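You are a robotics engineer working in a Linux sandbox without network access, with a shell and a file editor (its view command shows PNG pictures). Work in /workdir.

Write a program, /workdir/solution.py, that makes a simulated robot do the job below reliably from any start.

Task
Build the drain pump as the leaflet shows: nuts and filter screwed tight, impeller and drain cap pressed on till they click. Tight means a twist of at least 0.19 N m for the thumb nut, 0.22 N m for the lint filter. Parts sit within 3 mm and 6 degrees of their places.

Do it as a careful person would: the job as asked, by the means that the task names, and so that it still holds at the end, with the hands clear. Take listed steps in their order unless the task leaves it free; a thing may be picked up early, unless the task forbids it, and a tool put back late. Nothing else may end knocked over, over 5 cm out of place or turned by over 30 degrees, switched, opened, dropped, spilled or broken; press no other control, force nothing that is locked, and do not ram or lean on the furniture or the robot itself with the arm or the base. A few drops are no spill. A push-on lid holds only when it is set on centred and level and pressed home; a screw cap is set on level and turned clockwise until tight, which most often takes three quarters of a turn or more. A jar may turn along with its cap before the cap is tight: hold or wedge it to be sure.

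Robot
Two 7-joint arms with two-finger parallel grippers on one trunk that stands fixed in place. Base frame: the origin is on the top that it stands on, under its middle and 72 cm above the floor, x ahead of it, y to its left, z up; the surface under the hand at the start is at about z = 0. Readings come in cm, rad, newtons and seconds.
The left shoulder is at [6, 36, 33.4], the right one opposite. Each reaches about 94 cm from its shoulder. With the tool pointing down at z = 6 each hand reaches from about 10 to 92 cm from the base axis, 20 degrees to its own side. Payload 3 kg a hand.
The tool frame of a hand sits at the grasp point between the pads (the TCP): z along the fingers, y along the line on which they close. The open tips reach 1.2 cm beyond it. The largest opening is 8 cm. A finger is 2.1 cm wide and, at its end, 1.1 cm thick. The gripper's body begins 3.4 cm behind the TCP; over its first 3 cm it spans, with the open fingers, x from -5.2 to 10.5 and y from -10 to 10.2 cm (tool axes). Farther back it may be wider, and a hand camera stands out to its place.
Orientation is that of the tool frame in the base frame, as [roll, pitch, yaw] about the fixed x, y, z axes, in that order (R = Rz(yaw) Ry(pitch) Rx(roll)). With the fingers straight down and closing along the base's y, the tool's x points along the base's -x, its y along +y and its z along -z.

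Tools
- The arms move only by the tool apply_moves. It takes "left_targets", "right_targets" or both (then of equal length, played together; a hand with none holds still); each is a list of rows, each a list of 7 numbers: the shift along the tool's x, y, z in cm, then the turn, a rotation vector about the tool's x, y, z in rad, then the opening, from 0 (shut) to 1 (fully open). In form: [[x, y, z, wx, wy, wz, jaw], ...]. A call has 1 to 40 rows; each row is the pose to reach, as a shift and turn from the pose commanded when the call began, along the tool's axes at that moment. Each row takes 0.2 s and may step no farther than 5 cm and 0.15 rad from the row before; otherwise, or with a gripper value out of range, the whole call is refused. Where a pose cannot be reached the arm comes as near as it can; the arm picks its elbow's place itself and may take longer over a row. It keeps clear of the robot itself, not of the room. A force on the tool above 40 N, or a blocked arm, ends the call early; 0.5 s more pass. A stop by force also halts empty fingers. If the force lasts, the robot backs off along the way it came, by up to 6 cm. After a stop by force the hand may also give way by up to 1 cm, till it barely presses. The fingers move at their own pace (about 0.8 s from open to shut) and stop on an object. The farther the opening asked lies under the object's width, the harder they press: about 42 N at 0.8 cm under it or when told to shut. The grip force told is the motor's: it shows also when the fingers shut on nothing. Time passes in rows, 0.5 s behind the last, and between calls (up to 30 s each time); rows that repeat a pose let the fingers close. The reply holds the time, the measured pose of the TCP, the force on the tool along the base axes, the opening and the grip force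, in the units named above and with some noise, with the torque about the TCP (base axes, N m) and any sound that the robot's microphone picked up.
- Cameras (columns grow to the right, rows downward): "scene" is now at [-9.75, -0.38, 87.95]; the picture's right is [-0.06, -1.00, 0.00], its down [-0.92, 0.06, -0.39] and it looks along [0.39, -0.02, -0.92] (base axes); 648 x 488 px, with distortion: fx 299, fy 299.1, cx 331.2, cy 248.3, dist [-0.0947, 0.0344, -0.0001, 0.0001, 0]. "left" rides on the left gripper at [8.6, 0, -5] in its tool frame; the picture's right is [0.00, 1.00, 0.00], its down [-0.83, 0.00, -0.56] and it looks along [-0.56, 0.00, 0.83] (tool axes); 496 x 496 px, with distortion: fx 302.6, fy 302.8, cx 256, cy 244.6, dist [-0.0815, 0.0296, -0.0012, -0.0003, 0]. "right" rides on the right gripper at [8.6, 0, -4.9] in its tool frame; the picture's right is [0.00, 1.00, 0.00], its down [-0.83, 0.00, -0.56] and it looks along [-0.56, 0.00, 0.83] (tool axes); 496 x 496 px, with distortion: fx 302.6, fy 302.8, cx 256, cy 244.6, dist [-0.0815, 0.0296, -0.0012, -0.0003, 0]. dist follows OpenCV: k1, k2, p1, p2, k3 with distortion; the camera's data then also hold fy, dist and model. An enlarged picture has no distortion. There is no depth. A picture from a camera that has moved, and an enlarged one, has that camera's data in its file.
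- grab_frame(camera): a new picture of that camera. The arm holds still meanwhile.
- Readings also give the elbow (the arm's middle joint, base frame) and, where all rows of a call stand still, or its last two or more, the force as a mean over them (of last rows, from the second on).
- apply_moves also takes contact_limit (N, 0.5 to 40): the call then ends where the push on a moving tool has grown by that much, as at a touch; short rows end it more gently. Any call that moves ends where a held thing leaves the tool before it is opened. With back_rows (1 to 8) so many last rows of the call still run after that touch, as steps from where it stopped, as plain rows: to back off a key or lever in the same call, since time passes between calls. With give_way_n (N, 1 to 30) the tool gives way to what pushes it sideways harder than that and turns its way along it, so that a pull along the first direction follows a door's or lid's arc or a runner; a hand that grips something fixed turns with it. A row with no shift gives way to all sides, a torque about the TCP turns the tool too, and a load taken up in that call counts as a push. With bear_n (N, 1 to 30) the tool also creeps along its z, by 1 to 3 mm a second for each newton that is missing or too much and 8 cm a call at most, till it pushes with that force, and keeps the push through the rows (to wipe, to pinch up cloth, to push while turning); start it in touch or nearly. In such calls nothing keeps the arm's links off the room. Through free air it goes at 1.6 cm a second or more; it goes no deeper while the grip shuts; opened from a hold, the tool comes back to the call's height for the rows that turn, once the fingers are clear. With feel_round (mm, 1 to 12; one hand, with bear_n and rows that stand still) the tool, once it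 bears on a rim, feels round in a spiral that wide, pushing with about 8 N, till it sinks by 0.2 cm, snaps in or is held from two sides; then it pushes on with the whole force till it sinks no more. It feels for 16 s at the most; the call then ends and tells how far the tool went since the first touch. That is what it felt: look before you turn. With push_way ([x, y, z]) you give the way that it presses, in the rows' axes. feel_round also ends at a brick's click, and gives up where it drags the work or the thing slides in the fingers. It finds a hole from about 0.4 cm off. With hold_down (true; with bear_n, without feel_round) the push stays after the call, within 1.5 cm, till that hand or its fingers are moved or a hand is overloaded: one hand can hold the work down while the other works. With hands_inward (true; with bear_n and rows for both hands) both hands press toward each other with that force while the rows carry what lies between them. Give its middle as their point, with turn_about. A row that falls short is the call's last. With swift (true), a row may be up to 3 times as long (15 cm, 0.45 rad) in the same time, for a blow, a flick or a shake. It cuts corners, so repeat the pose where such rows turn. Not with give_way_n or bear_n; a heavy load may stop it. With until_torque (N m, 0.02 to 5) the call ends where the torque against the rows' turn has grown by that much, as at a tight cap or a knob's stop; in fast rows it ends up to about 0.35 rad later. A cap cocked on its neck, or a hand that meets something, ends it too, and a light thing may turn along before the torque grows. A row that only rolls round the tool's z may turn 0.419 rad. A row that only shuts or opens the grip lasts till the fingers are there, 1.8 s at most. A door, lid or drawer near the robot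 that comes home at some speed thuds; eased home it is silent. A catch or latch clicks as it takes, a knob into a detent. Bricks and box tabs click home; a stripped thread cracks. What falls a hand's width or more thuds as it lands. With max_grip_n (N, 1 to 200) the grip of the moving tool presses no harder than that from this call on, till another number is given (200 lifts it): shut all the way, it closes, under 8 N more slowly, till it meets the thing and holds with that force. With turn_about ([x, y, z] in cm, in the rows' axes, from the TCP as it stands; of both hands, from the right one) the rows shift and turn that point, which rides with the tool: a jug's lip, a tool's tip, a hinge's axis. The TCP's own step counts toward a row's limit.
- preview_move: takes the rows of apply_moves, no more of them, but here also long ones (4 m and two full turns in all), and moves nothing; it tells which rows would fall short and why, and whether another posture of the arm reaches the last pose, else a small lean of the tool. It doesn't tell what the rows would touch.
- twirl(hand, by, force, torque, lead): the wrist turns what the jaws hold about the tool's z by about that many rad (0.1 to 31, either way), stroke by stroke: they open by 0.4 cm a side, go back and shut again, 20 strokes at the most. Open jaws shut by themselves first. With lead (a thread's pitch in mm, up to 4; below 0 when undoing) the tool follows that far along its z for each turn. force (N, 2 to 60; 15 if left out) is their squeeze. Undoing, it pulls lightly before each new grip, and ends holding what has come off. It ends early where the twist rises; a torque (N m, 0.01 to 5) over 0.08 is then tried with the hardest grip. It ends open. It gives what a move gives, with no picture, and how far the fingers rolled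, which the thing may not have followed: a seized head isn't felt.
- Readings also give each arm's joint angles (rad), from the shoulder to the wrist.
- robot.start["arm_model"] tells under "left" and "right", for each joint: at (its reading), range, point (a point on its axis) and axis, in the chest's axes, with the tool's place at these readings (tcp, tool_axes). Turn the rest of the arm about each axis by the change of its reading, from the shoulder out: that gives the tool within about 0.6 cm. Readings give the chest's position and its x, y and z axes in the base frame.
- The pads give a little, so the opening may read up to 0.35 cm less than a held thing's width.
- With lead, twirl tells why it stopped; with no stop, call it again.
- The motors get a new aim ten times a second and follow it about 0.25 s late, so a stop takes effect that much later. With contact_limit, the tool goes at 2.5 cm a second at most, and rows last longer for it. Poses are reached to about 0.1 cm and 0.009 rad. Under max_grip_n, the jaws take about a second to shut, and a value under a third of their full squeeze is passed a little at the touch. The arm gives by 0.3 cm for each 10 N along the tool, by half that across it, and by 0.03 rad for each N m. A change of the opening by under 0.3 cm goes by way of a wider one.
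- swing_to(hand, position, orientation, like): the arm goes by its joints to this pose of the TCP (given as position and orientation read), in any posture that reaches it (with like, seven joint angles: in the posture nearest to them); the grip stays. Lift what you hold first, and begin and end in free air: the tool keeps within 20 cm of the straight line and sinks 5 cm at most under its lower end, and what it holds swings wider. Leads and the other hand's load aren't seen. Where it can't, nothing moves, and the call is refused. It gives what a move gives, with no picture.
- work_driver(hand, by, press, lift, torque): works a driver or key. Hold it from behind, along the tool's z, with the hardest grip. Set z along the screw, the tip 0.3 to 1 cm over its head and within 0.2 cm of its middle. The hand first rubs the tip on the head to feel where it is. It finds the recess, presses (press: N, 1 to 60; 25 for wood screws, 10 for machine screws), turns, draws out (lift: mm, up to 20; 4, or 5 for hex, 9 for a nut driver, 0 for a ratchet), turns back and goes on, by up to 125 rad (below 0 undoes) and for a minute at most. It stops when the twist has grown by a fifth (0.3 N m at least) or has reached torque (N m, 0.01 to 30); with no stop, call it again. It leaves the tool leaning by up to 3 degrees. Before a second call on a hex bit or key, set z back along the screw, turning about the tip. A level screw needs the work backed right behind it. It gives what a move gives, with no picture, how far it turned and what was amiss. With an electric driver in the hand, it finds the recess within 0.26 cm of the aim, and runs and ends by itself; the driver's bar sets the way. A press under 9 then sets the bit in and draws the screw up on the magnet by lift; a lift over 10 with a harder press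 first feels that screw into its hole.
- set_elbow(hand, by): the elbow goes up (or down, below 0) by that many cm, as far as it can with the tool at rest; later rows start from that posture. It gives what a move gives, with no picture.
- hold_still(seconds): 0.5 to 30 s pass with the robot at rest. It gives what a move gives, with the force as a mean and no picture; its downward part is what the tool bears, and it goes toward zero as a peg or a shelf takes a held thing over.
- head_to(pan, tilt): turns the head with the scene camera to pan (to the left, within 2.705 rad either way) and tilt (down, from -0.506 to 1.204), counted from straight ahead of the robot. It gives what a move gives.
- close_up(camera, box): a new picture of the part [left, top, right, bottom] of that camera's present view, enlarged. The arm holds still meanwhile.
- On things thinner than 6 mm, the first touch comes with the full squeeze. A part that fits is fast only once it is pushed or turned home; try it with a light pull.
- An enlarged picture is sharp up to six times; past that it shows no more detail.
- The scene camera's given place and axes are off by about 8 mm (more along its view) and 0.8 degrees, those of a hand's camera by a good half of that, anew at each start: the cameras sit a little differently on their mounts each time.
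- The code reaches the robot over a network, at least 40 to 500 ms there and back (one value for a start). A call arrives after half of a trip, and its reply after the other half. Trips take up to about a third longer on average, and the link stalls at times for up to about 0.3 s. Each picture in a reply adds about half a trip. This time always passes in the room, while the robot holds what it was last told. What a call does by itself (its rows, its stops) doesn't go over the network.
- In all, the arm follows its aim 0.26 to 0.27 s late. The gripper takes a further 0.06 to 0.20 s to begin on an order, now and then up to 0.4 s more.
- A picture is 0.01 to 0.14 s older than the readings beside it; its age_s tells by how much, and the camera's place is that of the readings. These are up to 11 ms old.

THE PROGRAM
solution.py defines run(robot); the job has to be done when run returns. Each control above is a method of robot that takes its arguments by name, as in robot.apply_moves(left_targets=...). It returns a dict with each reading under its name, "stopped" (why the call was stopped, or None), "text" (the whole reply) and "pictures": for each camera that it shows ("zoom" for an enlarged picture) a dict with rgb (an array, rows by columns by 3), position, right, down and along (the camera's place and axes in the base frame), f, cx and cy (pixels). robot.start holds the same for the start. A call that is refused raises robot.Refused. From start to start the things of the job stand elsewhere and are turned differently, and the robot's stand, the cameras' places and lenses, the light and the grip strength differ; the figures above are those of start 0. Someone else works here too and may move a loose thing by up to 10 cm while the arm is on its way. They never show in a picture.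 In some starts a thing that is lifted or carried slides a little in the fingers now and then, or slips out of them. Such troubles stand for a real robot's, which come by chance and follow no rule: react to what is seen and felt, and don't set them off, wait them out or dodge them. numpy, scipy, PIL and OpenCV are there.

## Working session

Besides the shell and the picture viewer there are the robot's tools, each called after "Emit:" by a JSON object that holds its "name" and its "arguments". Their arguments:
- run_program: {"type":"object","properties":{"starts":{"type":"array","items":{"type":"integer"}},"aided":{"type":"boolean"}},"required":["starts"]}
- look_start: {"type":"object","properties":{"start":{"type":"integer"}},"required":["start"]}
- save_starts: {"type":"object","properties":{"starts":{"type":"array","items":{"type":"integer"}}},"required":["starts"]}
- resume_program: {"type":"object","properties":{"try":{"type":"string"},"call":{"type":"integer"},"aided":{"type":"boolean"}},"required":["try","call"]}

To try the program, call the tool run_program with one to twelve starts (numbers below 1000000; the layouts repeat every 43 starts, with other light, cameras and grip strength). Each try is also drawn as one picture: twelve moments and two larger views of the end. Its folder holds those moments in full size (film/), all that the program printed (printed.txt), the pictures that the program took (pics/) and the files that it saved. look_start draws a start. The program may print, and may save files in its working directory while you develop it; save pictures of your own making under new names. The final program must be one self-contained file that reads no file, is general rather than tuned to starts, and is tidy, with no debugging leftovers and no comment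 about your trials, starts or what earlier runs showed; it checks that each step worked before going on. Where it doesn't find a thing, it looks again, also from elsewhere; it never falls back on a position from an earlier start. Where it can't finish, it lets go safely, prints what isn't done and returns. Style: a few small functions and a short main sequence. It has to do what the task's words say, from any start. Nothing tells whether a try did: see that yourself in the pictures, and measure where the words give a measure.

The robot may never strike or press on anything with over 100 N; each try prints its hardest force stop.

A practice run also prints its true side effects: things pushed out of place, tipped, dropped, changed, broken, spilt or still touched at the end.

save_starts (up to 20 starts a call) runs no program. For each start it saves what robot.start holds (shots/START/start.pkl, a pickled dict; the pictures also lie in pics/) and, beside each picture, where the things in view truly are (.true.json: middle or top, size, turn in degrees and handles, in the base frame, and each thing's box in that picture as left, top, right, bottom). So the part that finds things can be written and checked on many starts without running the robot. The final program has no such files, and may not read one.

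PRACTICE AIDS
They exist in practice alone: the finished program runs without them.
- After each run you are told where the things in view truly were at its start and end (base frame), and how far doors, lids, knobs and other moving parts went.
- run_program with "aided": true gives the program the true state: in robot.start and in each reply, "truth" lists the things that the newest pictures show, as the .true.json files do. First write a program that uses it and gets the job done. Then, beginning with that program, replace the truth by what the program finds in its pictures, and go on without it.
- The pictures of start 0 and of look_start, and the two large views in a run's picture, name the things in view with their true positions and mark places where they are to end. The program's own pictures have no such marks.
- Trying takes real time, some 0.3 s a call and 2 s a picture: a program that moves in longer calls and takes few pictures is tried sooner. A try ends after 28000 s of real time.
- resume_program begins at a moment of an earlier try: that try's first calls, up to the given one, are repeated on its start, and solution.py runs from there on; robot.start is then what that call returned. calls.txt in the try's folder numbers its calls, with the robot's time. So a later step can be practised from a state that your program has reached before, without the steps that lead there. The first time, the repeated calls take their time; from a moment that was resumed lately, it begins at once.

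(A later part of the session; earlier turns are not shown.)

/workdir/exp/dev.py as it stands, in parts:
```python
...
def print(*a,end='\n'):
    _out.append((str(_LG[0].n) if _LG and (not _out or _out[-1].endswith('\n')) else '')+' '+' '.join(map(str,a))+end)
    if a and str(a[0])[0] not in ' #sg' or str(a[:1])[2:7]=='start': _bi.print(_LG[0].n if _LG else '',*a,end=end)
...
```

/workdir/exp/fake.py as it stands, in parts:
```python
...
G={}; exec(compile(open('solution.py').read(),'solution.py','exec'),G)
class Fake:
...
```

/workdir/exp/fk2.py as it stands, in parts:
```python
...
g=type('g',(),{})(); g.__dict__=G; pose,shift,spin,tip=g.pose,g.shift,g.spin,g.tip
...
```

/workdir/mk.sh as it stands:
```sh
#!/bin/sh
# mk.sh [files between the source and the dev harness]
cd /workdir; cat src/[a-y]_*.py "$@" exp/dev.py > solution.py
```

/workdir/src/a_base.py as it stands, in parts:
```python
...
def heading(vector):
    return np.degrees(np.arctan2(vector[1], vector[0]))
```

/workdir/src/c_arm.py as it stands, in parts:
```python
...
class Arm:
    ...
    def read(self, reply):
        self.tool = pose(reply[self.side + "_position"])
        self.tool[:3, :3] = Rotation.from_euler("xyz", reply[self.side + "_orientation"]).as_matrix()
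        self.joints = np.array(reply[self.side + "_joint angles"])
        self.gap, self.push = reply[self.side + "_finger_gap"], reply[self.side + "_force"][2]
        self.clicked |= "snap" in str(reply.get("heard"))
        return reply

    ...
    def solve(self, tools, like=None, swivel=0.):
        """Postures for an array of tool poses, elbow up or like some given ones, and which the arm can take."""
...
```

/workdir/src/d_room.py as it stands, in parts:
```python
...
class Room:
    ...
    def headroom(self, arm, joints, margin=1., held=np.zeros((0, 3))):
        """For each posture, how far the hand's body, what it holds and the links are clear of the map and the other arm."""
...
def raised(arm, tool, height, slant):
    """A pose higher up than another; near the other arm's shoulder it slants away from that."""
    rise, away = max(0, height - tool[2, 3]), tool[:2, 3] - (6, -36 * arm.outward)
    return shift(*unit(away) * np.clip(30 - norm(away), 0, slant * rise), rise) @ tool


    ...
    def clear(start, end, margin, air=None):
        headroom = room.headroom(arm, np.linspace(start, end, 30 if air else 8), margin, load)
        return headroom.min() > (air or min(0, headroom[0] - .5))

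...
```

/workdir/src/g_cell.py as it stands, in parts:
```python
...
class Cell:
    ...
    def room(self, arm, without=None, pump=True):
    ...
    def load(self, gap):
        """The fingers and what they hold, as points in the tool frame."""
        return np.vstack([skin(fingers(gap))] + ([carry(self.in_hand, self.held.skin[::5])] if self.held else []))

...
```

```bash
cd /workdir && cat src/j_fit.py src/k_main.py exp/dev.py exp/nolim.py exp/fk2.py
```

```text
# ---------------------------------------------------------------- putting in

def sight_held(cell):
    """Measures how the part sits between the fingers, for it may have slid."""
    part, tool, before = cell.held, cell.arm.tool, cell.in_hand
    view = cell.cameras[cell.arm].look(part.centre(tool @ before), part.radius + 1.2)
    play, others = [.3, .1, .3, .04, .15, .1 * (part.period > 1)], moved(cell.pump(), cell.motor)
    place, score = refine([view], part.shape, tool @ before, play, others, axes=tool)
    if score < part.plain + .05:
        slides = [shift(x, 0, z) @ tip(pitch) for x, z, pitch in product((0, -.5, .5), (0, .5, -.4), (0, -12, 12))]
        other, better = max((refine([view], part.shape, tool @ slide @ before, play, others, axes=tool) for slide in slides),
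                            key=lambda fit: fit[1])
        print('   held? %.2f %.2f' % (score, better))  # dev
        if better > score + .08:
            place, score = other, better
    cell.in_hand, planned = inv(tool) @ place, inv(part.hold)
    slid = part.centre(cell.in_hand) - part.centre(before)
    print('   held %.2f' % score, slid, np.degrees(rotvec(cell.in_hand @ inv(before))))  # dev
    if score < .35 or angle(cell.in_hand[:3, 2], planned[:3, 2]) > 6 or norm((cell.in_hand - planned)[:3, 3]) > .55:
        raise Trouble(f"the {part.name} has slid between the fingers")
    if part.shape in RINGS:
        cell.in_hand = pose(slid) @ before
    if norm(slid) < .2:
        cell.in_hand = pose(-slid * [.5, 0, .5]) @ cell.in_hand


def sight_pump(cell, views, part):
    """Measures where the pump is, and gives the motor's place as the part's guide would have it."""
    base, score = refine(views, cell.pump(), cell.motor, [.3, .3, .01, 0, 0, .003], moved(COILS, cell.motor))
    print('   motor %.2f' % score, base[:3, 3] - cell.motor[:3, 3], '%.2f' % heading(base[:3, 0]), end=' ')  # dev
    for guide in cell.parts:
        if guide.shape is part.onto:
            others = moved(cell.pump(without=guide), base)
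            place, seen = refine(views, guide.shape, base @ guide.seat, [.15, .15, .01, 0, 0, .003 * (guide.period > 1)], others)
            print('guide %.2f' % seen, (inv(base) @ place)[:3, 3], end='')  # dev
            base, score = place @ inv(guide.seat), max(score, seen)
    print()  # dev
    if score < .25:
        raise Trouble("the pump is not where it was")
    return base


def line_up(cell, part):
    """Brings the held part to just over where it goes in.  Gives the tool's pose for the part on its seat."""
    camera, top = cell.cameras[cell.arm], skin(cell.pump())[:, 2].max() + 1.5 - part.seat[2, 3]
    way = cell.travel(cell.arm, seatings(cell.motor, part, cell.in_hand, max(top, part.mouth + 4)))
    views, base = [], cell.motor
    for height, radius in (part.mouth + 1.5, 9), (part.mouth + .3, 5):
        sight_held(cell)
        views.append(camera.look((base @ part.seat)[:3, 3] + min(part.mouth, 2) * UP, radius))
        views[-1].screens += moved(part.shape, cell.arm.tool @ cell.in_hand)
        base = sight_pump(cell, views, part)
        tool = seatings(base, part, cell.in_hand, height)[way]
        cell.move(tool, step=2, hold=1, contact_limit=8)
    settle(cell, tool)
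    return shift(z=-height) @ tool


def put_in(cell, part):
    """Lowers the held part into its place, and feels for the way where it catches."""
    arm = cell.arm
    for _ in range(3):
        seat, arm.clicked = line_up(cell, part), False
        for _ in range(2):
            goal = shift(*(arm.tool - seat)[:2, 3], part.drop - .05) @ seat
            cell.check(arm.go(goal, step=.25, hold=1, contact_limit=4), touch=True)
            print('   down %.2f' % (arm.tool - seat)[2, 3], rel(cell, arm.tool @ cell.in_hand))  # dev
            if (arm.tool - seat)[2, 3] > part.drop + .15 and part.shape is not RED_RING:
                cell.check(r := arm.bear(5, feel_round=3), touch=True)
                print('   felt %.2f' % (arm.tool - seat)[2, 3], rel(cell, arm.tool @ cell.in_hand), why(r))  # dev
            *aside, height = (arm.tool - seat)[:3, 3]
            if height < part.drop + .15 and norm(aside) < (.2 if part.shape is RED_RING else .6):
                part.place, part.mounted, cell.held = arm.tool @ cell.in_hand, True, None
                return
            if height > part.mouth - .25 or norm(aside) > .2:
                break
        arm.shunned.append(arm.tool)
        cell.move(shift(z=part.mouth + 2 - height) @ arm.tool, step=.5)
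    raise Trouble(f"the {part.name} does not go in")


def height_on_pump(cell, part):
    """How far over its seat a part is seen to be.  Measures the motor too."""
    arm, views, point = cell.arm, [], part.centre(cell.motor @ part.seat)
    for turn, enough in (0, part.plain - .05), (180, part.plain - .2):
        if turn or norm((arm.tool[:3, 3] - point)[:2]) > 2:
            look_from(cell, arm, point, 14, 9, heading(arm.tool[:3, 0]) + turn)
        views += [cell.cameras[arm].look(point, radius) for radius in (11, part.radius + 2)]
        motor, score = refine(views[::2], cell.pump(part), cell.motor, [.3, .3, .01, 0, 0, .02],
                              moved(COILS + moved(part.shape, part.seat), cell.motor), .35)
        print('   motor %.2f' % score, motor[:3, 3] - cell.motor[:3, 3], '%.2f' % heading(motor[:3, 0]), end=' ')  # dev
        if score > .4:
            cell.motor = motor
        else:
            refind_motor(cell, arm)
        seat, others = cell.motor @ part.seat, moved(cell.pump(part) + COILS, cell.motor)
        guesses = [seat @ shift(z=height) @ spin(around)
                   for height in np.arange(0, part.mouth + .5, .4) for around in range(0, part.period % 360 or 1, 10)]
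        guesses = guesses[:1] + match(views[-1], part.shape, guesses, .2, others)[:4] + match(views[-1], part.shape, guesses, 1.5, others)[:4]
        fits = [refine(views[1::2], part.shape, guess, [.1, .1, .2, .05, .05, .3 * (part.period > 1)], others) for guess in guesses]
        part.place, score = max(fits, key=lambda fit: fit[1] - .05 * norm((fit[0] - seat)[:3, 3]))
        print('sits %.2f' % score, rel(cell, part.place))  # dev
        if score > enough and (turn or norm((part.place - seat)[:3, 3]) < .3):
            part.lost = False
            return (part.place - seat)[2, 3]
    part.mounted, part.lost = False, True
    raise Trouble(f"the {part.name} is not on the pump")


# ---------------------------------------------------------------- making fast

def press_home(cell):
    """Presses harder and harder, till the part under or between the fingers has clicked."""
    arm = cell.arm
    for force in 6, 12, 20, 28:
        r = arm.bear(force, 5)
        print('   press', force, '%.2f' % arm.tool[2, 3], r[arm.side + '_force'], r.get('heard'), why(r))  # dev
        if arm.clicked:
            break
    return arm.clicked


def tighten_nut(cell):
    """Runs the nut between the fingers down its rod till it is tight."""
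    arm = cell.arm
    for _ in range(6):
        reply = arm.read(cell.robot.twirl(hand=arm.side, by=12, force=15, torque=NUT_TWIST, lead=1))
        print('   twirl %.2f' % arm.tool[2, 3], reply.get('fingers rolled'), reply.get('strokes'), arm.gap, reply.get('heard'), why(reply))  # dev
        if reply["stopped"]:
            break
    return "rose to the torque" in (reply["stopped"] or "")


def tighten_filter(cell):
    """Screws in the filter between the fingers by its tab, stroke by stroke, till it is tight."""
    arm = cell.arm
    arm.go(arm.tool, opening=0)
    for _ in range(12):
        if arm.roll_left() < .3:
            arm.ease()
            arm.go(arm.tool, opening=5.3)
            arm.roll(-3.14, .4)
            arm.go(arm.tool, opening=0)
            print('   gap', arm.gap)  # dev
        r = reply = arm.roll(min(3, arm.roll_left()), .14, bear_n=5, until_torque=.1)
        print('   roll %.2f q7 %.2f' % (arm.tool[2, 3], arm.joints[6]), r[arm.side + '_force'], r[arm.side + '_moment'], r.get('heard'), why(r))  # dev
        for _ in range(12 if reply["stopped"] else 0):
            r = arm.roll(.06, .03)
            print('   nudge %.2f q7 %.2f' % (arm.tool[2, 3], arm.joints[6]), r[arm.side + '_force'], r[arm.side + '_moment'], r.get('heard'), why(r))  # dev
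            if abs(r[arm.side + "_moment"][2]) > FILTER_TWIST:
                return True
            if arm.roll_left() < 0:
                break
    return False


def fasten(cell, part):
    """Screws or presses home a part that the fingers are at, if it needs that, and lets go.  Tells if it is fast."""
    if part.shape is NUT:
        fast = tighten_nut(cell)
    elif part.shape is FILTER:
        fast = tighten_filter(cell)
    elif part.shape is CAP or cell.arm.gap < .3:
        fast = press_home(cell)
    else:
        fast = part.shape is not IMPELLER or cell.arm.clicked
    let_go(cell, 6, max(1, 3 - cell.arm.gap))
    return fast


def reach_for(cell, part):
    """Brings the open fingers round a part on the pump that is screwed, the shut ones onto any other."""
    arm, upright = cell.arm, pose(part.place[:3, 3]) @ spin(heading(part.place[:3, 0]))
    if part.shape in (NUT, FILTER):
        arm.opening = part.width + 1
        tools = [upright @ spin(turn) @ part.hold for turn in range(0, 360, max(part.period, 15))]
    else:
        arm.opening, pitch = 0, 35 * (part.shape is CAP)
        tools = [pose(part.place[:3, 3]) @ pinch(2 * part.middle[2], heading(cell.motor[:3, 0]) + yaw, pitch, -pitch / 45)
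                 for yaw in part.yaws]
    tool = tools[cell.travel(arm, shift(z=6) @ np.array(tools))]
    cell.move(shift(z=1.6) @ tool, hold=1, contact_limit=8)
    settle(cell, shift(z=1.6) @ tool)
    arm.go(tool, step=.25, hold=1, contact_limit=4)


# ---------------------------------------------------------------- the job

def recover(cell):
    """After trouble: gets the hand clear and empty, and makes sure of the motor."""
    arm = cell.arm or cell.arms[0]
    arm.ease()
    if not cell.held:
        arm.go(arm.tool, opening=arm.gap + .8)
    arm.go(shift(z=5) @ arm.tool, step=1.5)
    if cell.held:
        set_up(cell, cell.held)
    refind_motor(cell, arm)


def install(cell, part):
    """Takes a part from where it lies to its place, again and again if need be, till it is fast and seen to sit there."""
    fast = False
    for attempt in range(8):
        try:
            if attempt:
                recover(cell)
            if not part.mounted:
                pick_up(cell, part)
                checkpoint(cell, part.name + ' held')  # dev
                put_in(cell, part)
                checkpoint(cell, part.name + ' in')  # dev
                fast = fasten(cell, part)
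            height = height_on_pump(cell, part)
            if part.shape in (SEAL, IMPELLER, NUT, FILTER, CAP) and (height > .3 or not fast and part.shape is not SEAL):
                reach_for(cell, part)
                fast = fasten(cell, part)
                height = height_on_pump(cell, part)
            print('   RESULT', part.name, fast, '%.2f' % height)  # dev
            if height > (.55 if part.shape in (RED_RING, HOUSING) else .3):
                part.mounted = part.shape in (NUT, FILTER) and height < part.drop
                raise Trouble(f"the {part.name} sits too high")
            if fast or part.shape not in (NUT, FILTER):
                return
        except Trouble as trouble:
            print("Trying again:", trouble)
    raise Missing(f"the {part.name} cannot be fitted")


def run(robot):
    cell = Cell(robot)
    try:
        prepare(cell)
        for part in cell.parts:
            if part.name not in SKIP:  # dev
                install(cell, part)
                if part.name == "right nut":
                    reach_for(cell, cell.parts[6])
                    fasten(cell, cell.parts[6])
    except (Trouble, Missing) as trouble:
        print("Not done:", trouble)
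    cell.park()


# ---- dev only: logs every call and reply, checkpoints, resume
import pickle as _pk, time as _tm, traceback as _tb, base64 as _b64, zlib as _zl, builtins as _bi
class _Log:
    def __init__(s,robot):
        s._r=robot; s.clock=0; s.start=robot.start; s.Refused=robot.Refused; s.n=0; s.reading=robot.start
        if _RESUME:
            s.start=dict(_RESUME['start']); s.start['pictures']={k:dict(v,rgb=np.zeros((488,648,3) if k=='scene' else (496,496,3),np.uint8)) for k,v in s.start['pictures'].items()}; s.n=_RESUME['n']; s.reading=_RESUME['reading']
        s.log=[('start',{},s._strip(s.start))]
    def _strip(s,r):
        r=dict(r)
        if 'pictures' in r: r['pictures']={k:{a:b for a,b in v.items() if a!='rgb'} for k,v in r['pictures'].items()}
        return r
    def __getattr__(s,n):
        def call(**kw):
            if s.clock>LIMIT: raise TimeoutError
            try: r=getattr(s._r,n)(**kw)
            except s.Refused as e: s.n+=1; s.log.append((n,kw,{'refused':str(e)})); raise
            s.n+=1; s.log.append((n,kw,s._strip(r))); s.last=r
            if 'clock' in r: s.clock=r['clock']; s.reading=s._strip(r)
            return r
        return call
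    def note(s,*a): s.log.append(('note',a,{}))
_RESUME=_pk.loads(_zl.decompress(_b64.b64decode(_STATE))) if '_STATE' in globals() else None
def _state(cell):
    return dict(n=cell.robot.n,reading=cell.robot.reading,motor=cell.motor,board=cell.board,leaflet=cell.leaflet,arm=cell.arm and cell.arm.side,
        parts=[(p.place,p.mounted,p.lost) for p in cell.parts],errors=[c.error for c in[*cell.cameras.values(),cell.scene]],mounts=[c.mount for c in[*cell.cameras.values(),cell.scene]],openings=[a.opening for a in cell.arms],
        held=cell.held and cell.parts.index(cell.held),in_hand=cell.in_hand)
def _restore(cell,S):
    cell.motor,cell.board,cell.leaflet,cell.in_hand=S['motor'],S['board'],S['leaflet'],S['in_hand']; cell.held=None if S['held'] is None else cell.parts[S['held']]
    for p,(a,b,c) in zip(cell.parts,S['parts']): p.place,p.mounted,p.lost=a,b,c
    for c,e,m in zip([*cell.cameras.values(),cell.scene],S['errors'],S['mounts']): c.error,c.mount=e,m
    for a,o in zip(cell.arms,S['openings']):
        a.opening=o; a.read(S['reading'])
        if a.side==S['arm']: cell.arm=a
def checkpoint(cell,name): cell.robot.note('state',name,_state(cell)); print('#',cell.robot.n,name,'t',cell.robot.clock)
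def rel(cell,P):
    Q=inv(cell.motor)@P; return '%s t%.1f'%(Q[:3,3],angle(Q[:3,2],UP))
def why(r): return (r['stopped'] or '')[:200].split('): ')[-1].split('; the comm')[0][:60]
SKIP=globals().get('SKIP',()); GO_ON=globals().get('GO_ON',True); LIMIT=globals().get('LIMIT',1500)
_out=[]
def print(*a,end='\n'):
    _out.append((str(_LG[0].n) if _LG and (not _out or _out[-1].endswith('\n')) else '')+' '+' '.join(map(str,a))+end)
    if a and str(a[0])[0] not in ' #sg' or str(a[:1])[2:7]=='start': _bi.print(_LG[0].n if _LG else '',*a,end=end)
_LG=[]
_prepare,_install,_run=prepare,install,run
def prepare(cell):
    if _RESUME: _restore(cell,_RESUME)
    else: _prepare(cell)
def install(cell,part):
    if not part.mounted:
        checkpoint(cell,part.name)
        try: _install(cell,part)
        except Missing as e:
            if not GO_ON: raise
            print('FAILED',e); cell.held=None
def run(robot):
    np.set_printoptions(precision=2,suppress=True,linewidth=170)
    lg=_Log(robot); t=_tm.time(); _LG.append(lg)
    try: _run(lg)
    except Exception: print(_tb.format_exc()[-500:])
    _pk.dump(lg.log,open('log.pkl','wb')); print('calls',lg.n,'clock',lg.clock,'real',round(_tm.time()-t),'cpu',round(_tm.process_time())); open('out.txt','w').write(''.join(_out))
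LIMIT=9999
"""planning sweep with a kinematic fake: python3 exp/fk2.py LAYOUT..."""
import sys; args=sys.argv[1:]; exec(open('/workdir/exp/fake.py').read().split("if __name__")[0])
import os; os.makedirs('/tmp/fk',exist_ok=True)
g=type('g',(),{})(); g.__dict__=G; pose,shift,spin,tip=g.pose,g.shift,g.spin,g.tip
NAMES={'magnet rotor':'rotor','brass bearing':'bearing','shaft seal':'shaft seal','impeller':'impeller','red housing seal':'red seal','pump housing':'housing','thumb nut':'nut','green filter seal':'green seal','lint filter':'filter','drain cap':'drain cap'}
C=[]
def survey(cell):
    C[:]=[cell]
    for t in cell.robot._r.truth:
        c=np.array(t['centre'])
        if 'leaflet' in t['name']: cell.leaflet=shift(c[0]+1,c[1],0)@spin(t['yaw']+90)
        if 'red' in t['name']: cell.motor=cell.board=shift(c[0]-3,c[1]-21.5,1)
        for p in cell.parts:
            if p.lost and p.name.endswith(NAMES.get(t['name'],'?')):
                p.place=pose(c)@spin(t['yaw']+90)@tip(t['tilt'])@pose(-p.middle); p.lost=False
                if t['tilt']: p.place=shift(z=t['foot_top_z'][0]-g.carry(p.place,p.skin)[:,2].min())@p.place
                break
    for p in cell.parts:
        if not p.lost and 1<p.tilt<60:
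            c=p.centre(); r=c-cell.motor[:3,3]; az=180 if r[0]<-10.5 else 0 if r[0]>14.8 and abs(r[1])<31 else 90*np.sign(r[1])
            p.place=pose(c)@spin(az)@tip(p.tilt)@pose(-p.middle)
        if not p.lost and p.tilt>1: p.place=shift(z=-g.carry(p.place,p.skin)[:,2].min())@p.place
    return [cell.scene.look((33,0,0),9)]
def settle_part(cell,part,*a):
    if getattr(part,'relaid',0):
        part.relaid=0; c=part.centre(); floor=float(cell.on_board(c[None])[0]>0)
        part.place=g.resting(part,c,floor,0 if part.tilt<45 else part.lies[0])[0]
    return part.place,1
_su=g.set_up
def set_up(cell,part): _su(cell,part); part.relaid=1
def search(cell,part): raise g.Missing('search '+part.name)
G.update(survey=survey,calibrate=lambda v,m:(m,1),note_parts=lambda *a:None,make_out=settle_part,polish=lambda c,p,v,P:(P,1),refine=lambda v,s,p,*a,**k:(p,1),set_up=set_up,search=search,
  match=lambda v,s,ps,*a:list(ps),find_motor=lambda v,gs,*a,**k:(gs[len(gs)//2],1))
_take=g.take
def take(cell,part,grip): cell.robot._r.width=grip.width-.1; _take(cell,part,grip)
G['take']=take
_am=Fake.apply_moves
def am(s,**kw):
    r=_am(s,**kw); k='left' if 'left_targets' in kw else 'right'
    if kw[k+'_targets'][-1][6]==0: s.state[k+'_finger_gap']=r[k+'_finger_gap']=getattr(s,'width',0)
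    if 'bear_n' in kw: r['heard']='snap'
    r[k+'_moment']=[0,0,1]
    if 'until_torque' in kw and np.random.rand()<.4: r['stopped']='torque'
    return r
Fake.apply_moves=am; Fake.twirl=lambda s,**k:dict(s.state,stopped='rose to the torque')
Fake.hold_still=lambda s,**k:dict(s.state,stopped=None,left_moment=[0,0,1],right_moment=[0,0,1])
for n in args:
    os.chdir('/workdir'); f=Fake(n); os.chdir('/tmp/fk'); G['_out'].clear(); G['_LG'].clear(); print('layout',n,flush=True); G['run'](f); os.rename('out.txt',f'out{n}.txt')
    print('  relays',[l.split('set up')[1].strip() for l in G['_out'] if 'set up' in l],flush=True)
```

```bash
cd /workdir && cat exp/fake.py && sed -i 's/def set_up(cell,part): _su(cell,part); part.relaid=1/def set_up(cell,part,**k): _su(cell,part,**k); part.relaid=1/' exp/fk2.py && ./mk.sh exp/nolim.py && (time OMP_NUM_THREADS=1 python3 exp/fk2.py 14) 2>&1 | tail -30; cat /tmp/fk/out14.txt | head -80
```

```text
"""kinematic fake robot for offline checks: python3 exp/fake.py LAYOUT"""
import sys,pickle,json,glob,numpy as np
from scipy.spatial.transform import Rotation
G={}; exec(compile(open('solution.py').read(),'solution.py','exec'),G)
class Fake:
    class Refused(Exception): pass
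    def __init__(s,n):
        s.start=pickle.load(open(f'shots/{n}/start.pkl','rb')); s.state={k:v for k,v in s.start.items() if k not in('pictures','arm_model')}
        d=json.load(open(f'shots/{n}/pics/000_scene.true.json')); s.truth=d if isinstance(d,list) else d['things']
        s.arms={k:G['Arm'](s,k) for k in('left','right')}
    def put(s,k,T,q,dt):
        a=s.arms[k]; a.tool,a.joints=T,q; s.state['clock']+=dt
        s.state.update({k+'_position':T[:3,3].tolist(),k+'_orientation':Rotation.from_matrix(T[:3,:3]).as_euler('xyz').tolist(),k+'_joint angles':list(q)}); return dict(s.state,stopped=None)
    def swing_to(s,hand,position,orientation,like):
        T=G['pose'](position,Rotation.from_euler('xyz',orientation).as_rotvec()); return s.put(hand,T,np.array(like),1+np.abs(np.array(like)-s.arms[hand].joints).max()*1.4)
    def apply_moves(s,**kw):
        k='left' if 'left_targets' in kw else 'right'; rows=kw[k+'_targets']; r=rows[-1]; a=s.arms[k]; s.state[k+"_finger_gap"]=max(8*r[6],1); T=a.tool@G['pose'](r[:3],r[3:6])
        return s.put(k,T,s.ik(a,T),.7+.2*len(rows))
    def ik(s,a,T):
        q,ok=a.solve(T[None],a.joints)
        if not ok[0] and (G['norm'](a.chain(q)[0][0,:3,3]-T[:3,3])>.3 or (q[0]<a.limits[:,0]).any() or (q[0]>a.limits[:,1]).any()): print('!! row unreachable',a.side,T[:3,3],q)
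        return q[0]
    def twirl(s,**kw): return dict(s.state,stopped='twist')
    def hold_still(s,**kw): return dict(s.state,stopped=None)
    def head_to(s,**kw): return dict(s.state)
    def grab_frame(s,camera): return dict(pictures={camera:s.start['pictures'][camera]},truth=s.truth)
    def close_up(s,camera,box): return dict(pictures={'zoom':s.start['pictures'][camera]},truth=s.truth)
if __name__=='__main__':
    for n in sys.argv[1:]: print('layout',n); G['run'](Fake(n))
layout 14
116 Trying again: the right arm is hemmed in
416 calls 416 clock 491.4707560983091 real 51 cpu 43
  relays ['[50.   36.    0.51] 4 -0.10', '[ 34.  -16.    4.6] 0 -0.10']

real	0m52.114s
user	0m41.488s
sys	0m1.936s
21    calib right 1.00 [30.5  2.   1. ] 0.00
36    calib left 1.00 [30.5  2.   1. ] 0.00
36 # 36 rotor t 60.96646794003493
47    far 1.00 [28.4 30.7  4.5] 0
51    near 1.00 1.00 [28.4 30.7  4.5] 0 right final -77
54    gap 0.64 0.74
55 # 55 rotor held t 88.9877251568167
60    held 1.00 [ 0.  0. -0.] [-0.  0. -0.]
61    motor 1.00 [0. 0. 0.] 0.00  
63    held 1.00 [-0. -0.  0.] [ 0. -0.  0.]
64    motor 1.00 [0. 0. 0.] 0.00  
66    down 1.50 [0.  0.  3.7] t0.0
66 # 66 rotor in t 101.76304235500194
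70    motor 1.00 [0. 0. 0.] 0.00  sits 1.00 [0.  0.  2.2] t0.0
70    RESULT rotor True 0.00
70 # 70 bearing t 103.96304235500195
74    far 1.00 [18.4 -1.5  0.8] 0
78    near 1.00 1.00 [18.4 -1.5  0.8] 0 right final -171
81    gap 2.6999999999999997 2.8
82 # 82 bearing held t 117.7826706944379
86    held 1.00 [ 0. -0.  0.] [-0. -0. -0.]
87    motor 1.00 [0. 0. 0.] 0.00  guide 1.00 [0.  0.  2.2] 
89    held 1.00 [0. 0. 0.] [ 0. -0.  0.]
90    motor 1.00 [0. 0. 0.] 0.00  guide 1.00 [0.  0.  2.2] 
92    down 2.35 [0.   0.   7.95] t0.0
92 # 92 bearing in t 129.7026150873834
96    motor 1.00 [0. 0. 0.] 0.00  sits 1.00 [0.  0.  5.6] t0.0
96    RESULT bearing True 0.00
96 # 96 shaft seal t 131.90261508738342
100    far 1.00 [45.5   2.4   1.09] 51
103    near 1.00 1.00 [45.5   2.4   1.09] 51 right cross 180
106    gap 2.1 2.2
111    set up [50.   36.    0.51] 4 -0.10
116    far 1.00 [50.   36.    0.46] 0
116 Trying again: the right arm is hemmed in
122    refind 1.00 [30.5  2.   1. ] 0.00
132    far 1.00 [50.   36.    0.46] 0
135    near 1.00 1.00 [50.   36.    0.46] 0 left final 20
138    gap 2.1 2.2
139 # 139 shaft seal held t 192.39170650851835
144    held 1.00 [0. 0. 0.] [ 0. -0.  0.]
145    motor 1.00 [0. 0. 0.] 0.00  guide 1.00 [0.  0.  2.2] 
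147    held 1.00 [ 0. -0.  0.] [-0. -0. -0.]
148    motor 1.00 [0. 0. 0.] 0.00  guide 1.00 [0.  0.  2.2] 
150    down 1.25 [0.   0.   8.45] t0.0
150 # 150 shaft seal in t 204.6329002826566
154    motor 1.00 [0. 0. 0.] 0.00  sits 1.00 [0.  0.  7.2] t0.0
154    RESULT shaft seal True 0.00
154 # 154 impeller t 206.83290028265662
164    far 1.00 [21.9 15.8  2. ] 0
166    near 1.00 1.00 [21.9 15.8  2. ] 0 right final -31
169    gap 2.1 2.2
170 # 170 impeller held t 229.15448287813166
174    held 1.00 [ 0.  0. -0.] [ 0.  0. -0.]
175    motor 1.00 [0. 0. 0.] 0.00  guide 1.00 [0.  0.  2.2] 
177    held 1.00 [-0.  0. -0.] [ 0.  0. -0.]
178    motor 1.00 [0. 0. 0.] 0.00  guide 1.00 [0.  0.  2.2] 
180    down 0.65 [-0.   -0.    8.75] t0.0
180 # 180 impeller in t 238.21800142649553
184    motor 1.00 [0. 0. 0.] 0.00  sits 1.00 [0.  0.  8.1] t0.0
192    motor 1.00 [0. 0. 0.] 0.00  sits 1.00 [0.  0.  8.1] t0.0
192    RESULT impeller False 0.00
192 # 192 red seal t 248.61800142649557
196    far 1.00 [33.5 23.5  2. ] 0
200    near 1.00 1.00 [33.5 23.5  2. ] 0 right final -30
203    gap 5.7 5.8
204 # 204 red seal held t 260.38373230382746
208    held 1.00 [0. 0. 0.] [0. 0. 0.]
209    motor 1.00 [0. 0. 0.] 0.00  
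211    held 1.00 [ 0. -0. -0.] [-0. -0.  0.]
212    motor 1.00 [0. 0. 0.] 0.00  
214    down 2.83 [0.   0.   9.03] t0.0
214 # 214 red seal in t 270.0324873152912
218    motor 1.00 [0. 0. 0.] 0.00  sits 1.00 [0.  0.  6.2] t0.0
218    RESULT red seal True 0.00
218 # 218 housing t 272.43248731529116
222    far 1.00 [ 38.2 -14.    5.1] 0
224    near 1.00 1.00 [ 38.2 -14.    5.1] 0 right final -90
227    gap 5.7 5.8
228 # 228 housing held t 281.8573081893471
```

```bash
cd /workdir && cat > exp/dbg_route.py <<'EOF'
import sys
src=open('/workdir/exp/fk2.py').read().split("for n in args:")[0]
exec(src)
import pickle
np.set_printoptions(precision=2,suppress=True,linewidth=170)
_route=g.route
def route(arm,room,tool,joints,load):
    w=_route(arm,room,tool,joints,load)
    if w is None:
        print('NO ROUTE',arm.side,'from',arm.tool[:3,3],round(g.heading(arm.tool[:3,0])),arm.joints,'to',tool[:3,3],round(g.heading(tool[:3,0])),joints)
        for height in range(0,46,9):
          for slant in (0,.9):
            e=np.array([g.raised(arm,x,height,slant) for x in (arm.tool,tool)])
            q,ok=arm.solve(e,np.array([arm.joints,joints]))
            h=lambda a,b,m:room.headroom(arm,np.linspace(a,b,10),m,load)
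            print('  ',height,slant,ok,'up',h(arm.joints,q[0],.25)[[0,3,6,9]],'across',h(q[0],q[1],1.).round(0),'down',h(joints,q[1],.25)[[0,3,6,9]])
        N[0]+=1
        if N[0]>=int(os.environ.get('N',2)): sys.exit()
    return w
N=[0]
G['route']=route
for n in args:
    os.chdir('/workdir'); f=Fake(n); os.chdir('/tmp/fk'); G['_out'].clear(); G['_LG'].clear(); G['run'](f)
EOF
OMP_NUM_THREADS=1 N=2 python3 exp/dbg_route.py 14 & OMP_NUM_THREADS=1 N=2 python3 exp/dbg_route.py 12 > /tmp/d12.txt; wait; cat /tmp/d12.txt
```

```text
NO ROUTE right from [ 10. -76.  38.] 95 [-1.47 -0.48 -0.    2.43  0.    1.19  0.01] to [28.4  26.82 18.99] -90 [ 1.17  0.42  0.05  1.95  0.14  0.53 -0.47]
   0 0 [ True  True] up [13.97 13.97 13.97 13.97] across [ 14.  14.  15.  14.  15. -66. -73. -70.  17.  -0.] down [0.29 0.29 0.29 0.29]
   0 0.9 [ True  True] up [13.97 13.97 13.97 13.97] across [ 14.  14.  15.  14.  15. -66. -73. -70.  17.  -0.] down [0.29 0.29 0.29 0.29]
   9 0 [ True  True] up [13.97 13.97 13.97 13.97] across [ 14.  14.  15.  14.  15. -66. -73. -70.  17.  -0.] down [0.29 0.29 0.29 0.29]
   9 0.9 [ True  True] up [13.97 13.97 13.97 13.97] across [ 14.  14.  15.  14.  15. -66. -73. -70.  17.  -0.] down [0.29 0.29 0.29 0.29]
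   18 0 [ True  True] up [13.97 13.97 13.97 13.97] across [ 14.  14.  15.  14.  15. -66. -73. -70.  17.  -0.] down [0.29 0.29 0.29 0.29]
   18 0.9 [ True  True] up [13.97 13.97 13.97 13.97] across [ 14.  14.  15.  14.  15. -66. -73. -70.  17.  -0.] down [0.29 0.29 0.29 0.29]
   27 0 [ True  True] up [13.97 13.97 13.97 13.97] across [ 14.  14.  15.  15.  16. -61. -67.   5.  14.  -1.] down [ 0.29 -0.22 -0.57 -0.86]
   27 0.9 [ True  True] up [13.97 13.97 13.97 13.97] across [ 14.  14.  15.  15.  16. -62. -68. -65.  14.   5.] down [0.29 1.69 3.28 4.89]
   36 0 [ True  True] up [13.97 13.97 13.97 13.97] across [ 14.  14.  14.  16.  17. -57. -60.  12.  16.  -1.] down [ 0.29 -0.66 -1.1  -1.03]
   36 0.9 [ True  True] up [13.97 13.97 13.97 13.97] across [ 14.  14.  15.  16.  17. -57. -62. -58.  16.   4.] down [0.29 1.3  2.84 4.75]
   45 0 [ True  True] up [13.97 15.11 16.26 17.11] across [ 17.  18.  18.  18.  18. -49. -52.  17.  16.  -1.] down [ 0.29 -1.02 -1.13 -1.03]
   45 0.9 [ True  True] up [13.97 15.11 16.26 17.11] across [ 17.  18.  18.  18.  18. -49. -54. -50.  16.   4.] down [0.29 1.   2.87 4.75]
NO ROUTE right from [ 10. -76.  38.] 95 [-1.47 -0.48 -0.    2.43  0.    1.19  0.01] to [29.4  26.95 18.99] -75 [ 1.12  0.45  0.08  1.9   0.22  0.6  -0.81]
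   0 0 [ True  True] up [13.97 13.97 13.97 13.97] across [ 14.  14.  15.  14.  15. -70. -73. -71.  14.   2.] down [2.61 2.61 2.61 2.61]
   0 0.9 [ True  True] up [13.97 13.97 13.97 13.97] across [ 14.  14.  15.  14.  15. -70. -73. -71.  14.   2.] down [2.61 2.61 2.61 2.61]
   9 0 [ True  True] up [13.97 13.97 13.97 13.97] across [ 14.  14.  15.  14.  15. -70. -73. -71.  14.   2.] down [2.61 2.61 2.61 2.61]
   9 0.9 [ True  True] up [13.97 13.97 13.97 13.97] across [ 14.  14.  15.  14.  15. -70. -73. -71.  14.   2.] down [2.61 2.61 2.61 2.61]
   18 0 [ True  True] up [13.97 13.97 13.97 13.97] across [ 14.  14.  15.  14.  15. -70. -73. -71.  14.   2.] down [2.61 2.61 2.61 2.61]
   18 0.9 [ True  True] up [13.97 13.97 13.97 13.97] across [ 14.  14.  15.  14.  15. -70. -73. -71.  14.   2.] down [2.61 2.61 2.61 2.61]
   27 0 [ True  True] up [13.97 13.97 13.97 13.97] across [ 14.  14.  15.  15.  16. -64. -68. -65.  14.   1.] down [2.61 1.97 1.53 1.06]
   27 0.9 [ True  True] up [13.97 13.97 13.97 13.97] across [ 14.  14.  15.  15.  16. -64. -68. -66.  13.   5.] down [2.61 3.57 4.69 5.86]
   36 0 [ True  True] up [13.97 13.97 13.97 13.97] across [ 14.  14.  16.  16.  17. -57. -62. -58.  15.   1.] down [2.61 1.37 0.75 0.89]
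   36 0.9 [ True  True] up [13.97 13.97 13.97 13.97] across [ 14.  14.  16.  16.  17. -57. -62. -59.  15.   5.] down [2.61 2.97 4.03 5.73]
   45 0 [ True  True] up [13.97 15.11 16.26 17.11] across [ 17.  18.  18.  18.  18. -49. -54. -49.  16.   1.] down [2.61 0.7  0.6  0.89]
   45 0.9 [ True  True] up [13.97 15.11 16.26 17.11] across [ 17.  18.  18.  18.  18. -49. -54. -50.  15.   5.] down [2.61 2.37 3.94 5.73]
NO ROUTE right from [ 10. -76.  38.] 95 [-1.47 -0.48  0.    2.43 -0.    1.19  0.01] to [30.5 12.  28. ] 75 [ 1.1   0.03 -0.    2.17 -0.    0.94 -3.35]
   0 0 [ True  True] up [13.98 13.98 13.98 13.98] across [ 14.  14.  14.  15.  14. -62.   9.   9.  15.   8.] down [8.42 8.42 8.42 8.42]
   0 0.9 [ True  True] up [13.98 13.98 13.98 13.98] across [ 14.  14.  14.  15.  14. -62.   9.   9.  15.   8.] down [8.42 8.42 8.42 8.42]
   9 0 [ True  True] up [13.98 13.98 13.98 13.98] across [ 14.  14.  14.  15.  14. -62.   9.   9.  15.   8.] down [8.42 8.42 8.42 8.42]
   9 0.9 [ True  True] up [13.98 13.98 13.98 13.98] across [ 14.  14.  14.  15.  14. -62.   9.   9.  15.   8.] down [8.42 8.42 8.42 8.42]
   18 0 [ True  True] up [13.98 13.98 13.98 13.98] across [ 14.  14.  14.  15.  14. -62.   9.   9.  15.   8.] down [8.42 8.42 8.42 8.42]
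   18 0.9 [ True  True] up [13.98 13.98 13.98 13.98] across [ 14.  14.  14.  15.  14. -62.   9.   9.  15.   8.] down [8.42 8.42 8.42 8.42]
   27 0 [ True  True] up [13.98 13.98 13.98 13.98] across [ 14.  14.  14.  15.  14. -62.   9.   9.  15.   8.] down [8.42 8.42 8.42 8.42]
   27 0.9 [ True  True] up [13.98 13.98 13.98 13.98] across [ 14.  14.  14.  15.  14. -62.   9.   9.  15.   8.] down [8.42 8.42 8.42 8.42]
   36 0 [ True  True] up [13.98 13.98 13.98 13.98] across [ 14.  14.  14.  14.  16. -58.  15.  15.  16.   8.] down [8.42 8.36 8.36 8.42]
   36 0.9 [ True  True] up [13.98 13.98 13.98 13.98] across [ 14.  14.  14.  14.  16. -58.  15.  15.  16.   8.] down [8.42 8.36 8.36 8.42]
   45 0 [ True  True] up [13.98 15.12 16.26 17.13] across [ 17.  17.  18.  18.  18. -50.  18.  18.  18.   8.] down [8.42 8.16 8.16 8.42]
   45 0.9 [ True  True] up [13.98 15.12 16.26 17.13] across [ 17.  17.  18.  18.  18. -50.  18.  18.  18.   8.] down [8.42 8.16 8.16 8.42]
78 Trying again: there is no room for the fingers at the bearing
87 Trying again: there is no room for the fingers at the bearing
96 Trying again: there is no room for the fingers at the bearing
105 Trying again: there is no room for the fingers at the bearing
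114 Trying again: there is no room for the fingers at the bearing
123 Trying again: there is no room for the fingers at the bearing
132 Trying again: there is no room for the fingers at the bearing
141 Trying again: there is no room for the fingers at the bearing
141 FAILED the bearing cannot be fitted
NO ROUTE right from [ 10. -76.  38.] 95 [-1.47 -0.48  0.    2.43 -0.    1.19  0.01] to [46.12 32.   14.94] 180 [ 1.14  0.93 -0.09  1.16 -0.19  0.94  1.19]
   0 0 [ True  True] up [13.98 13.98 13.98 13.98] across [ 14.  16.  15.  16. -66. -69. -72. -76. -76.  13.] down [13.44 13.44 13.44 13.44]
   0 0.9 [ True  True] up [13.98 13.98 13.98 13.98] across [ 14.  16.  15.  16. -66. -69. -72. -76. -76.  13.] down [13.44 13.44 13.44 13.44]
   9 0 [ True  True] up [13.98 13.98 13.98 13.98] across [ 14.  16.  15.  16. -66. -69. -72. -76. -76.  13.] down [13.44 13.44 13.44 13.44]
   9 0.9 [ True  True] up [13.98 13.98 13.98 13.98] across [ 14.  16.  15.  16. -66. -69. -72. -76. -76.  13.] down [13.44 13.44 13.44 13.44]
   18 0 [ True  True] up [13.98 13.98 13.98 13.98] across [ 14.  16.  16.  16. -65. -67. -70. -74. -73.  16.] down [13.44 14.46 15.48 16.  ]
   18 0.9 [ True  True] up [13.98 13.98 13.98 13.98] across [ 14.  16.  16.  16. -65. -67. -70. -74. -73.  16.] down [13.44 14.46 15.48 16.  ]
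   27 0 [ True  True] up [13.98 13.98 13.98 13.98] across [ 14.  16.  16.  16. -61. -63. -65. -67. -65.  13.] down [13.44 15.76 14.52 13.69]
   27 0.9 [ True  True] up [13.98 13.98 13.98 13.98] across [ 14.  16.  16.  16. -61. -63. -65. -67. -65.  13.] down [13.44 15.76 14.52 13.69]
   36 0 [ True  True] up [13.98 13.98 13.98 13.98] across [ 14.  16.  17.  17. -57. -58. -59. -60. -58.  13.] down [13.44 15.15 14.02 13.52]
   36 0.9 [ True  True] up [13.98 13.98 13.98 13.98] across [ 14.  16.  17.  17. -57. -58. -59. -60. -58.  13.] down [13.44 15.15 14.02 13.52]
   45 0 [ True False] up [13.98 15.12 16.26 17.13] across [ 17.  18.  18.  17. -48. -48. -49. -51. -48.  12.] down [13.44 15.64 14.73 12.43]
   45 0.9 [ True False] up [13.98 15.12 16.26 17.13] across [ 17.  18.  18.  17. -48. -48. -49. -51. -48.  12.] down [13.44 15.64 14.73 12.43]
```

```bash
cd /workdir && python3 - <<'EOF'
import json,numpy as np
for n in range(20):
    d=json.load(open(f'shots/{n}/pics/000_scene.true.json')); T=d if isinstance(d,list) else d['things']
    out=[]
    for t in T:
        c=np.array(t['centre']); r=np.hypot(c[0]-6,abs(c[1])-36)
        if 'red' in t['name']: m=(c[0]-3,c[1]-21.5)
        if 'leaflet' in t['name']: lf=c[0]
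        if r<21 and 'leaflet' not in t['name']: out.append('%s (%.1f,%.1f) r%.1f t%d y%d'%(t['name'],c[0],c[1],r,t.get('tilt',0),t.get('yaw',0)))
    print(n,'motor',np.round(m,1),'leaf',lf,out)
EOF
```

```text
0 motor [25.5  2. ] leaf 56.1 ['thumb nut (23.1,-32.9) r17.4 t0 y-40', 'lint filter (19.1,-24.0) r17.8 t0 y-49']
1 motor [30.5 12. ] leaf 60.7 ['shaft seal (18.9,23.9) r17.7 t0 y-71']
2 motor [30.5  7. ] leaf 60.3 []
3 motor [30.5  2. ] leaf 58.2 []
4 motor [30.5 -3. ] leaf 56.9 []
5 motor [30.5  2. ] leaf 61.3 ['magnet rotor (22.8,30.3) r17.7 t0 y61', 'impeller (21.8,25.4) r19.0 t0 y88', 'drain cap (23.2,-27.0) r19.4 t0 y-153']
6 motor [30.5 -3. ] leaf 59.3 ['lint filter (24.1,-36.0) r18.1 t0 y-127']
7 motor [25.5 -3. ] leaf 55.7 ['impeller (19.9,20.6) r20.7 t0 y-170', 'lint filter (21.4,-36.8) r15.4 t0 y-70']
8 motor [30.5 -3. ] leaf 60.3 []
9 motor [30.5 -8. ] leaf 57.5 ['thumb nut (12.7,-17.3) r19.9 t90 y17', 'lint filter (24.7,-38.3) r18.8 t0 y145']
10 motor [ 30.5 -18. ] leaf 59.3 ['thumb nut (19.1,-28.8) r14.9 t0 y130']
11 motor [30.5  2. ] leaf 60.7 ['brass bearing (25.7,30.5) r20.5 t0 y-154', 'thumb nut (20.5,-24.4) r18.6 t0 y98', 'impeller (15.0,17.2) r20.8 t0 y124']
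12 motor [30.5 12. ] leaf 60.4 ['brass bearing (18.4,32.4) r12.9 t90 y87']
13 motor [30.5  2. ] leaf 60.8 ['magnet rotor (17.0,23.3) r16.8 t0 y74', 'drain cap (15.6,-21.7) r17.2 t0 y69']
14 motor [30.5  2. ] leaf 61.3 ['lint filter (20.7,-31.7) r15.3 t0 y140']
15 motor [30.5  2. ] leaf 57.8 ['shaft seal (26.4,31.7) r20.8 t0 y-160']
16 motor [30.5 12. ] leaf 60.3 ['brass bearing (15.3,25.5) r14.0 t0 y109']
17 motor [30.5  2. ] leaf 59.3 []
18 motor [30.5  2. ] leaf 58.1 []
19 motor [30.5 12. ] leaf 61.6 ['magnet rotor (15.3,18.3) r20.0 t0 y161']
```

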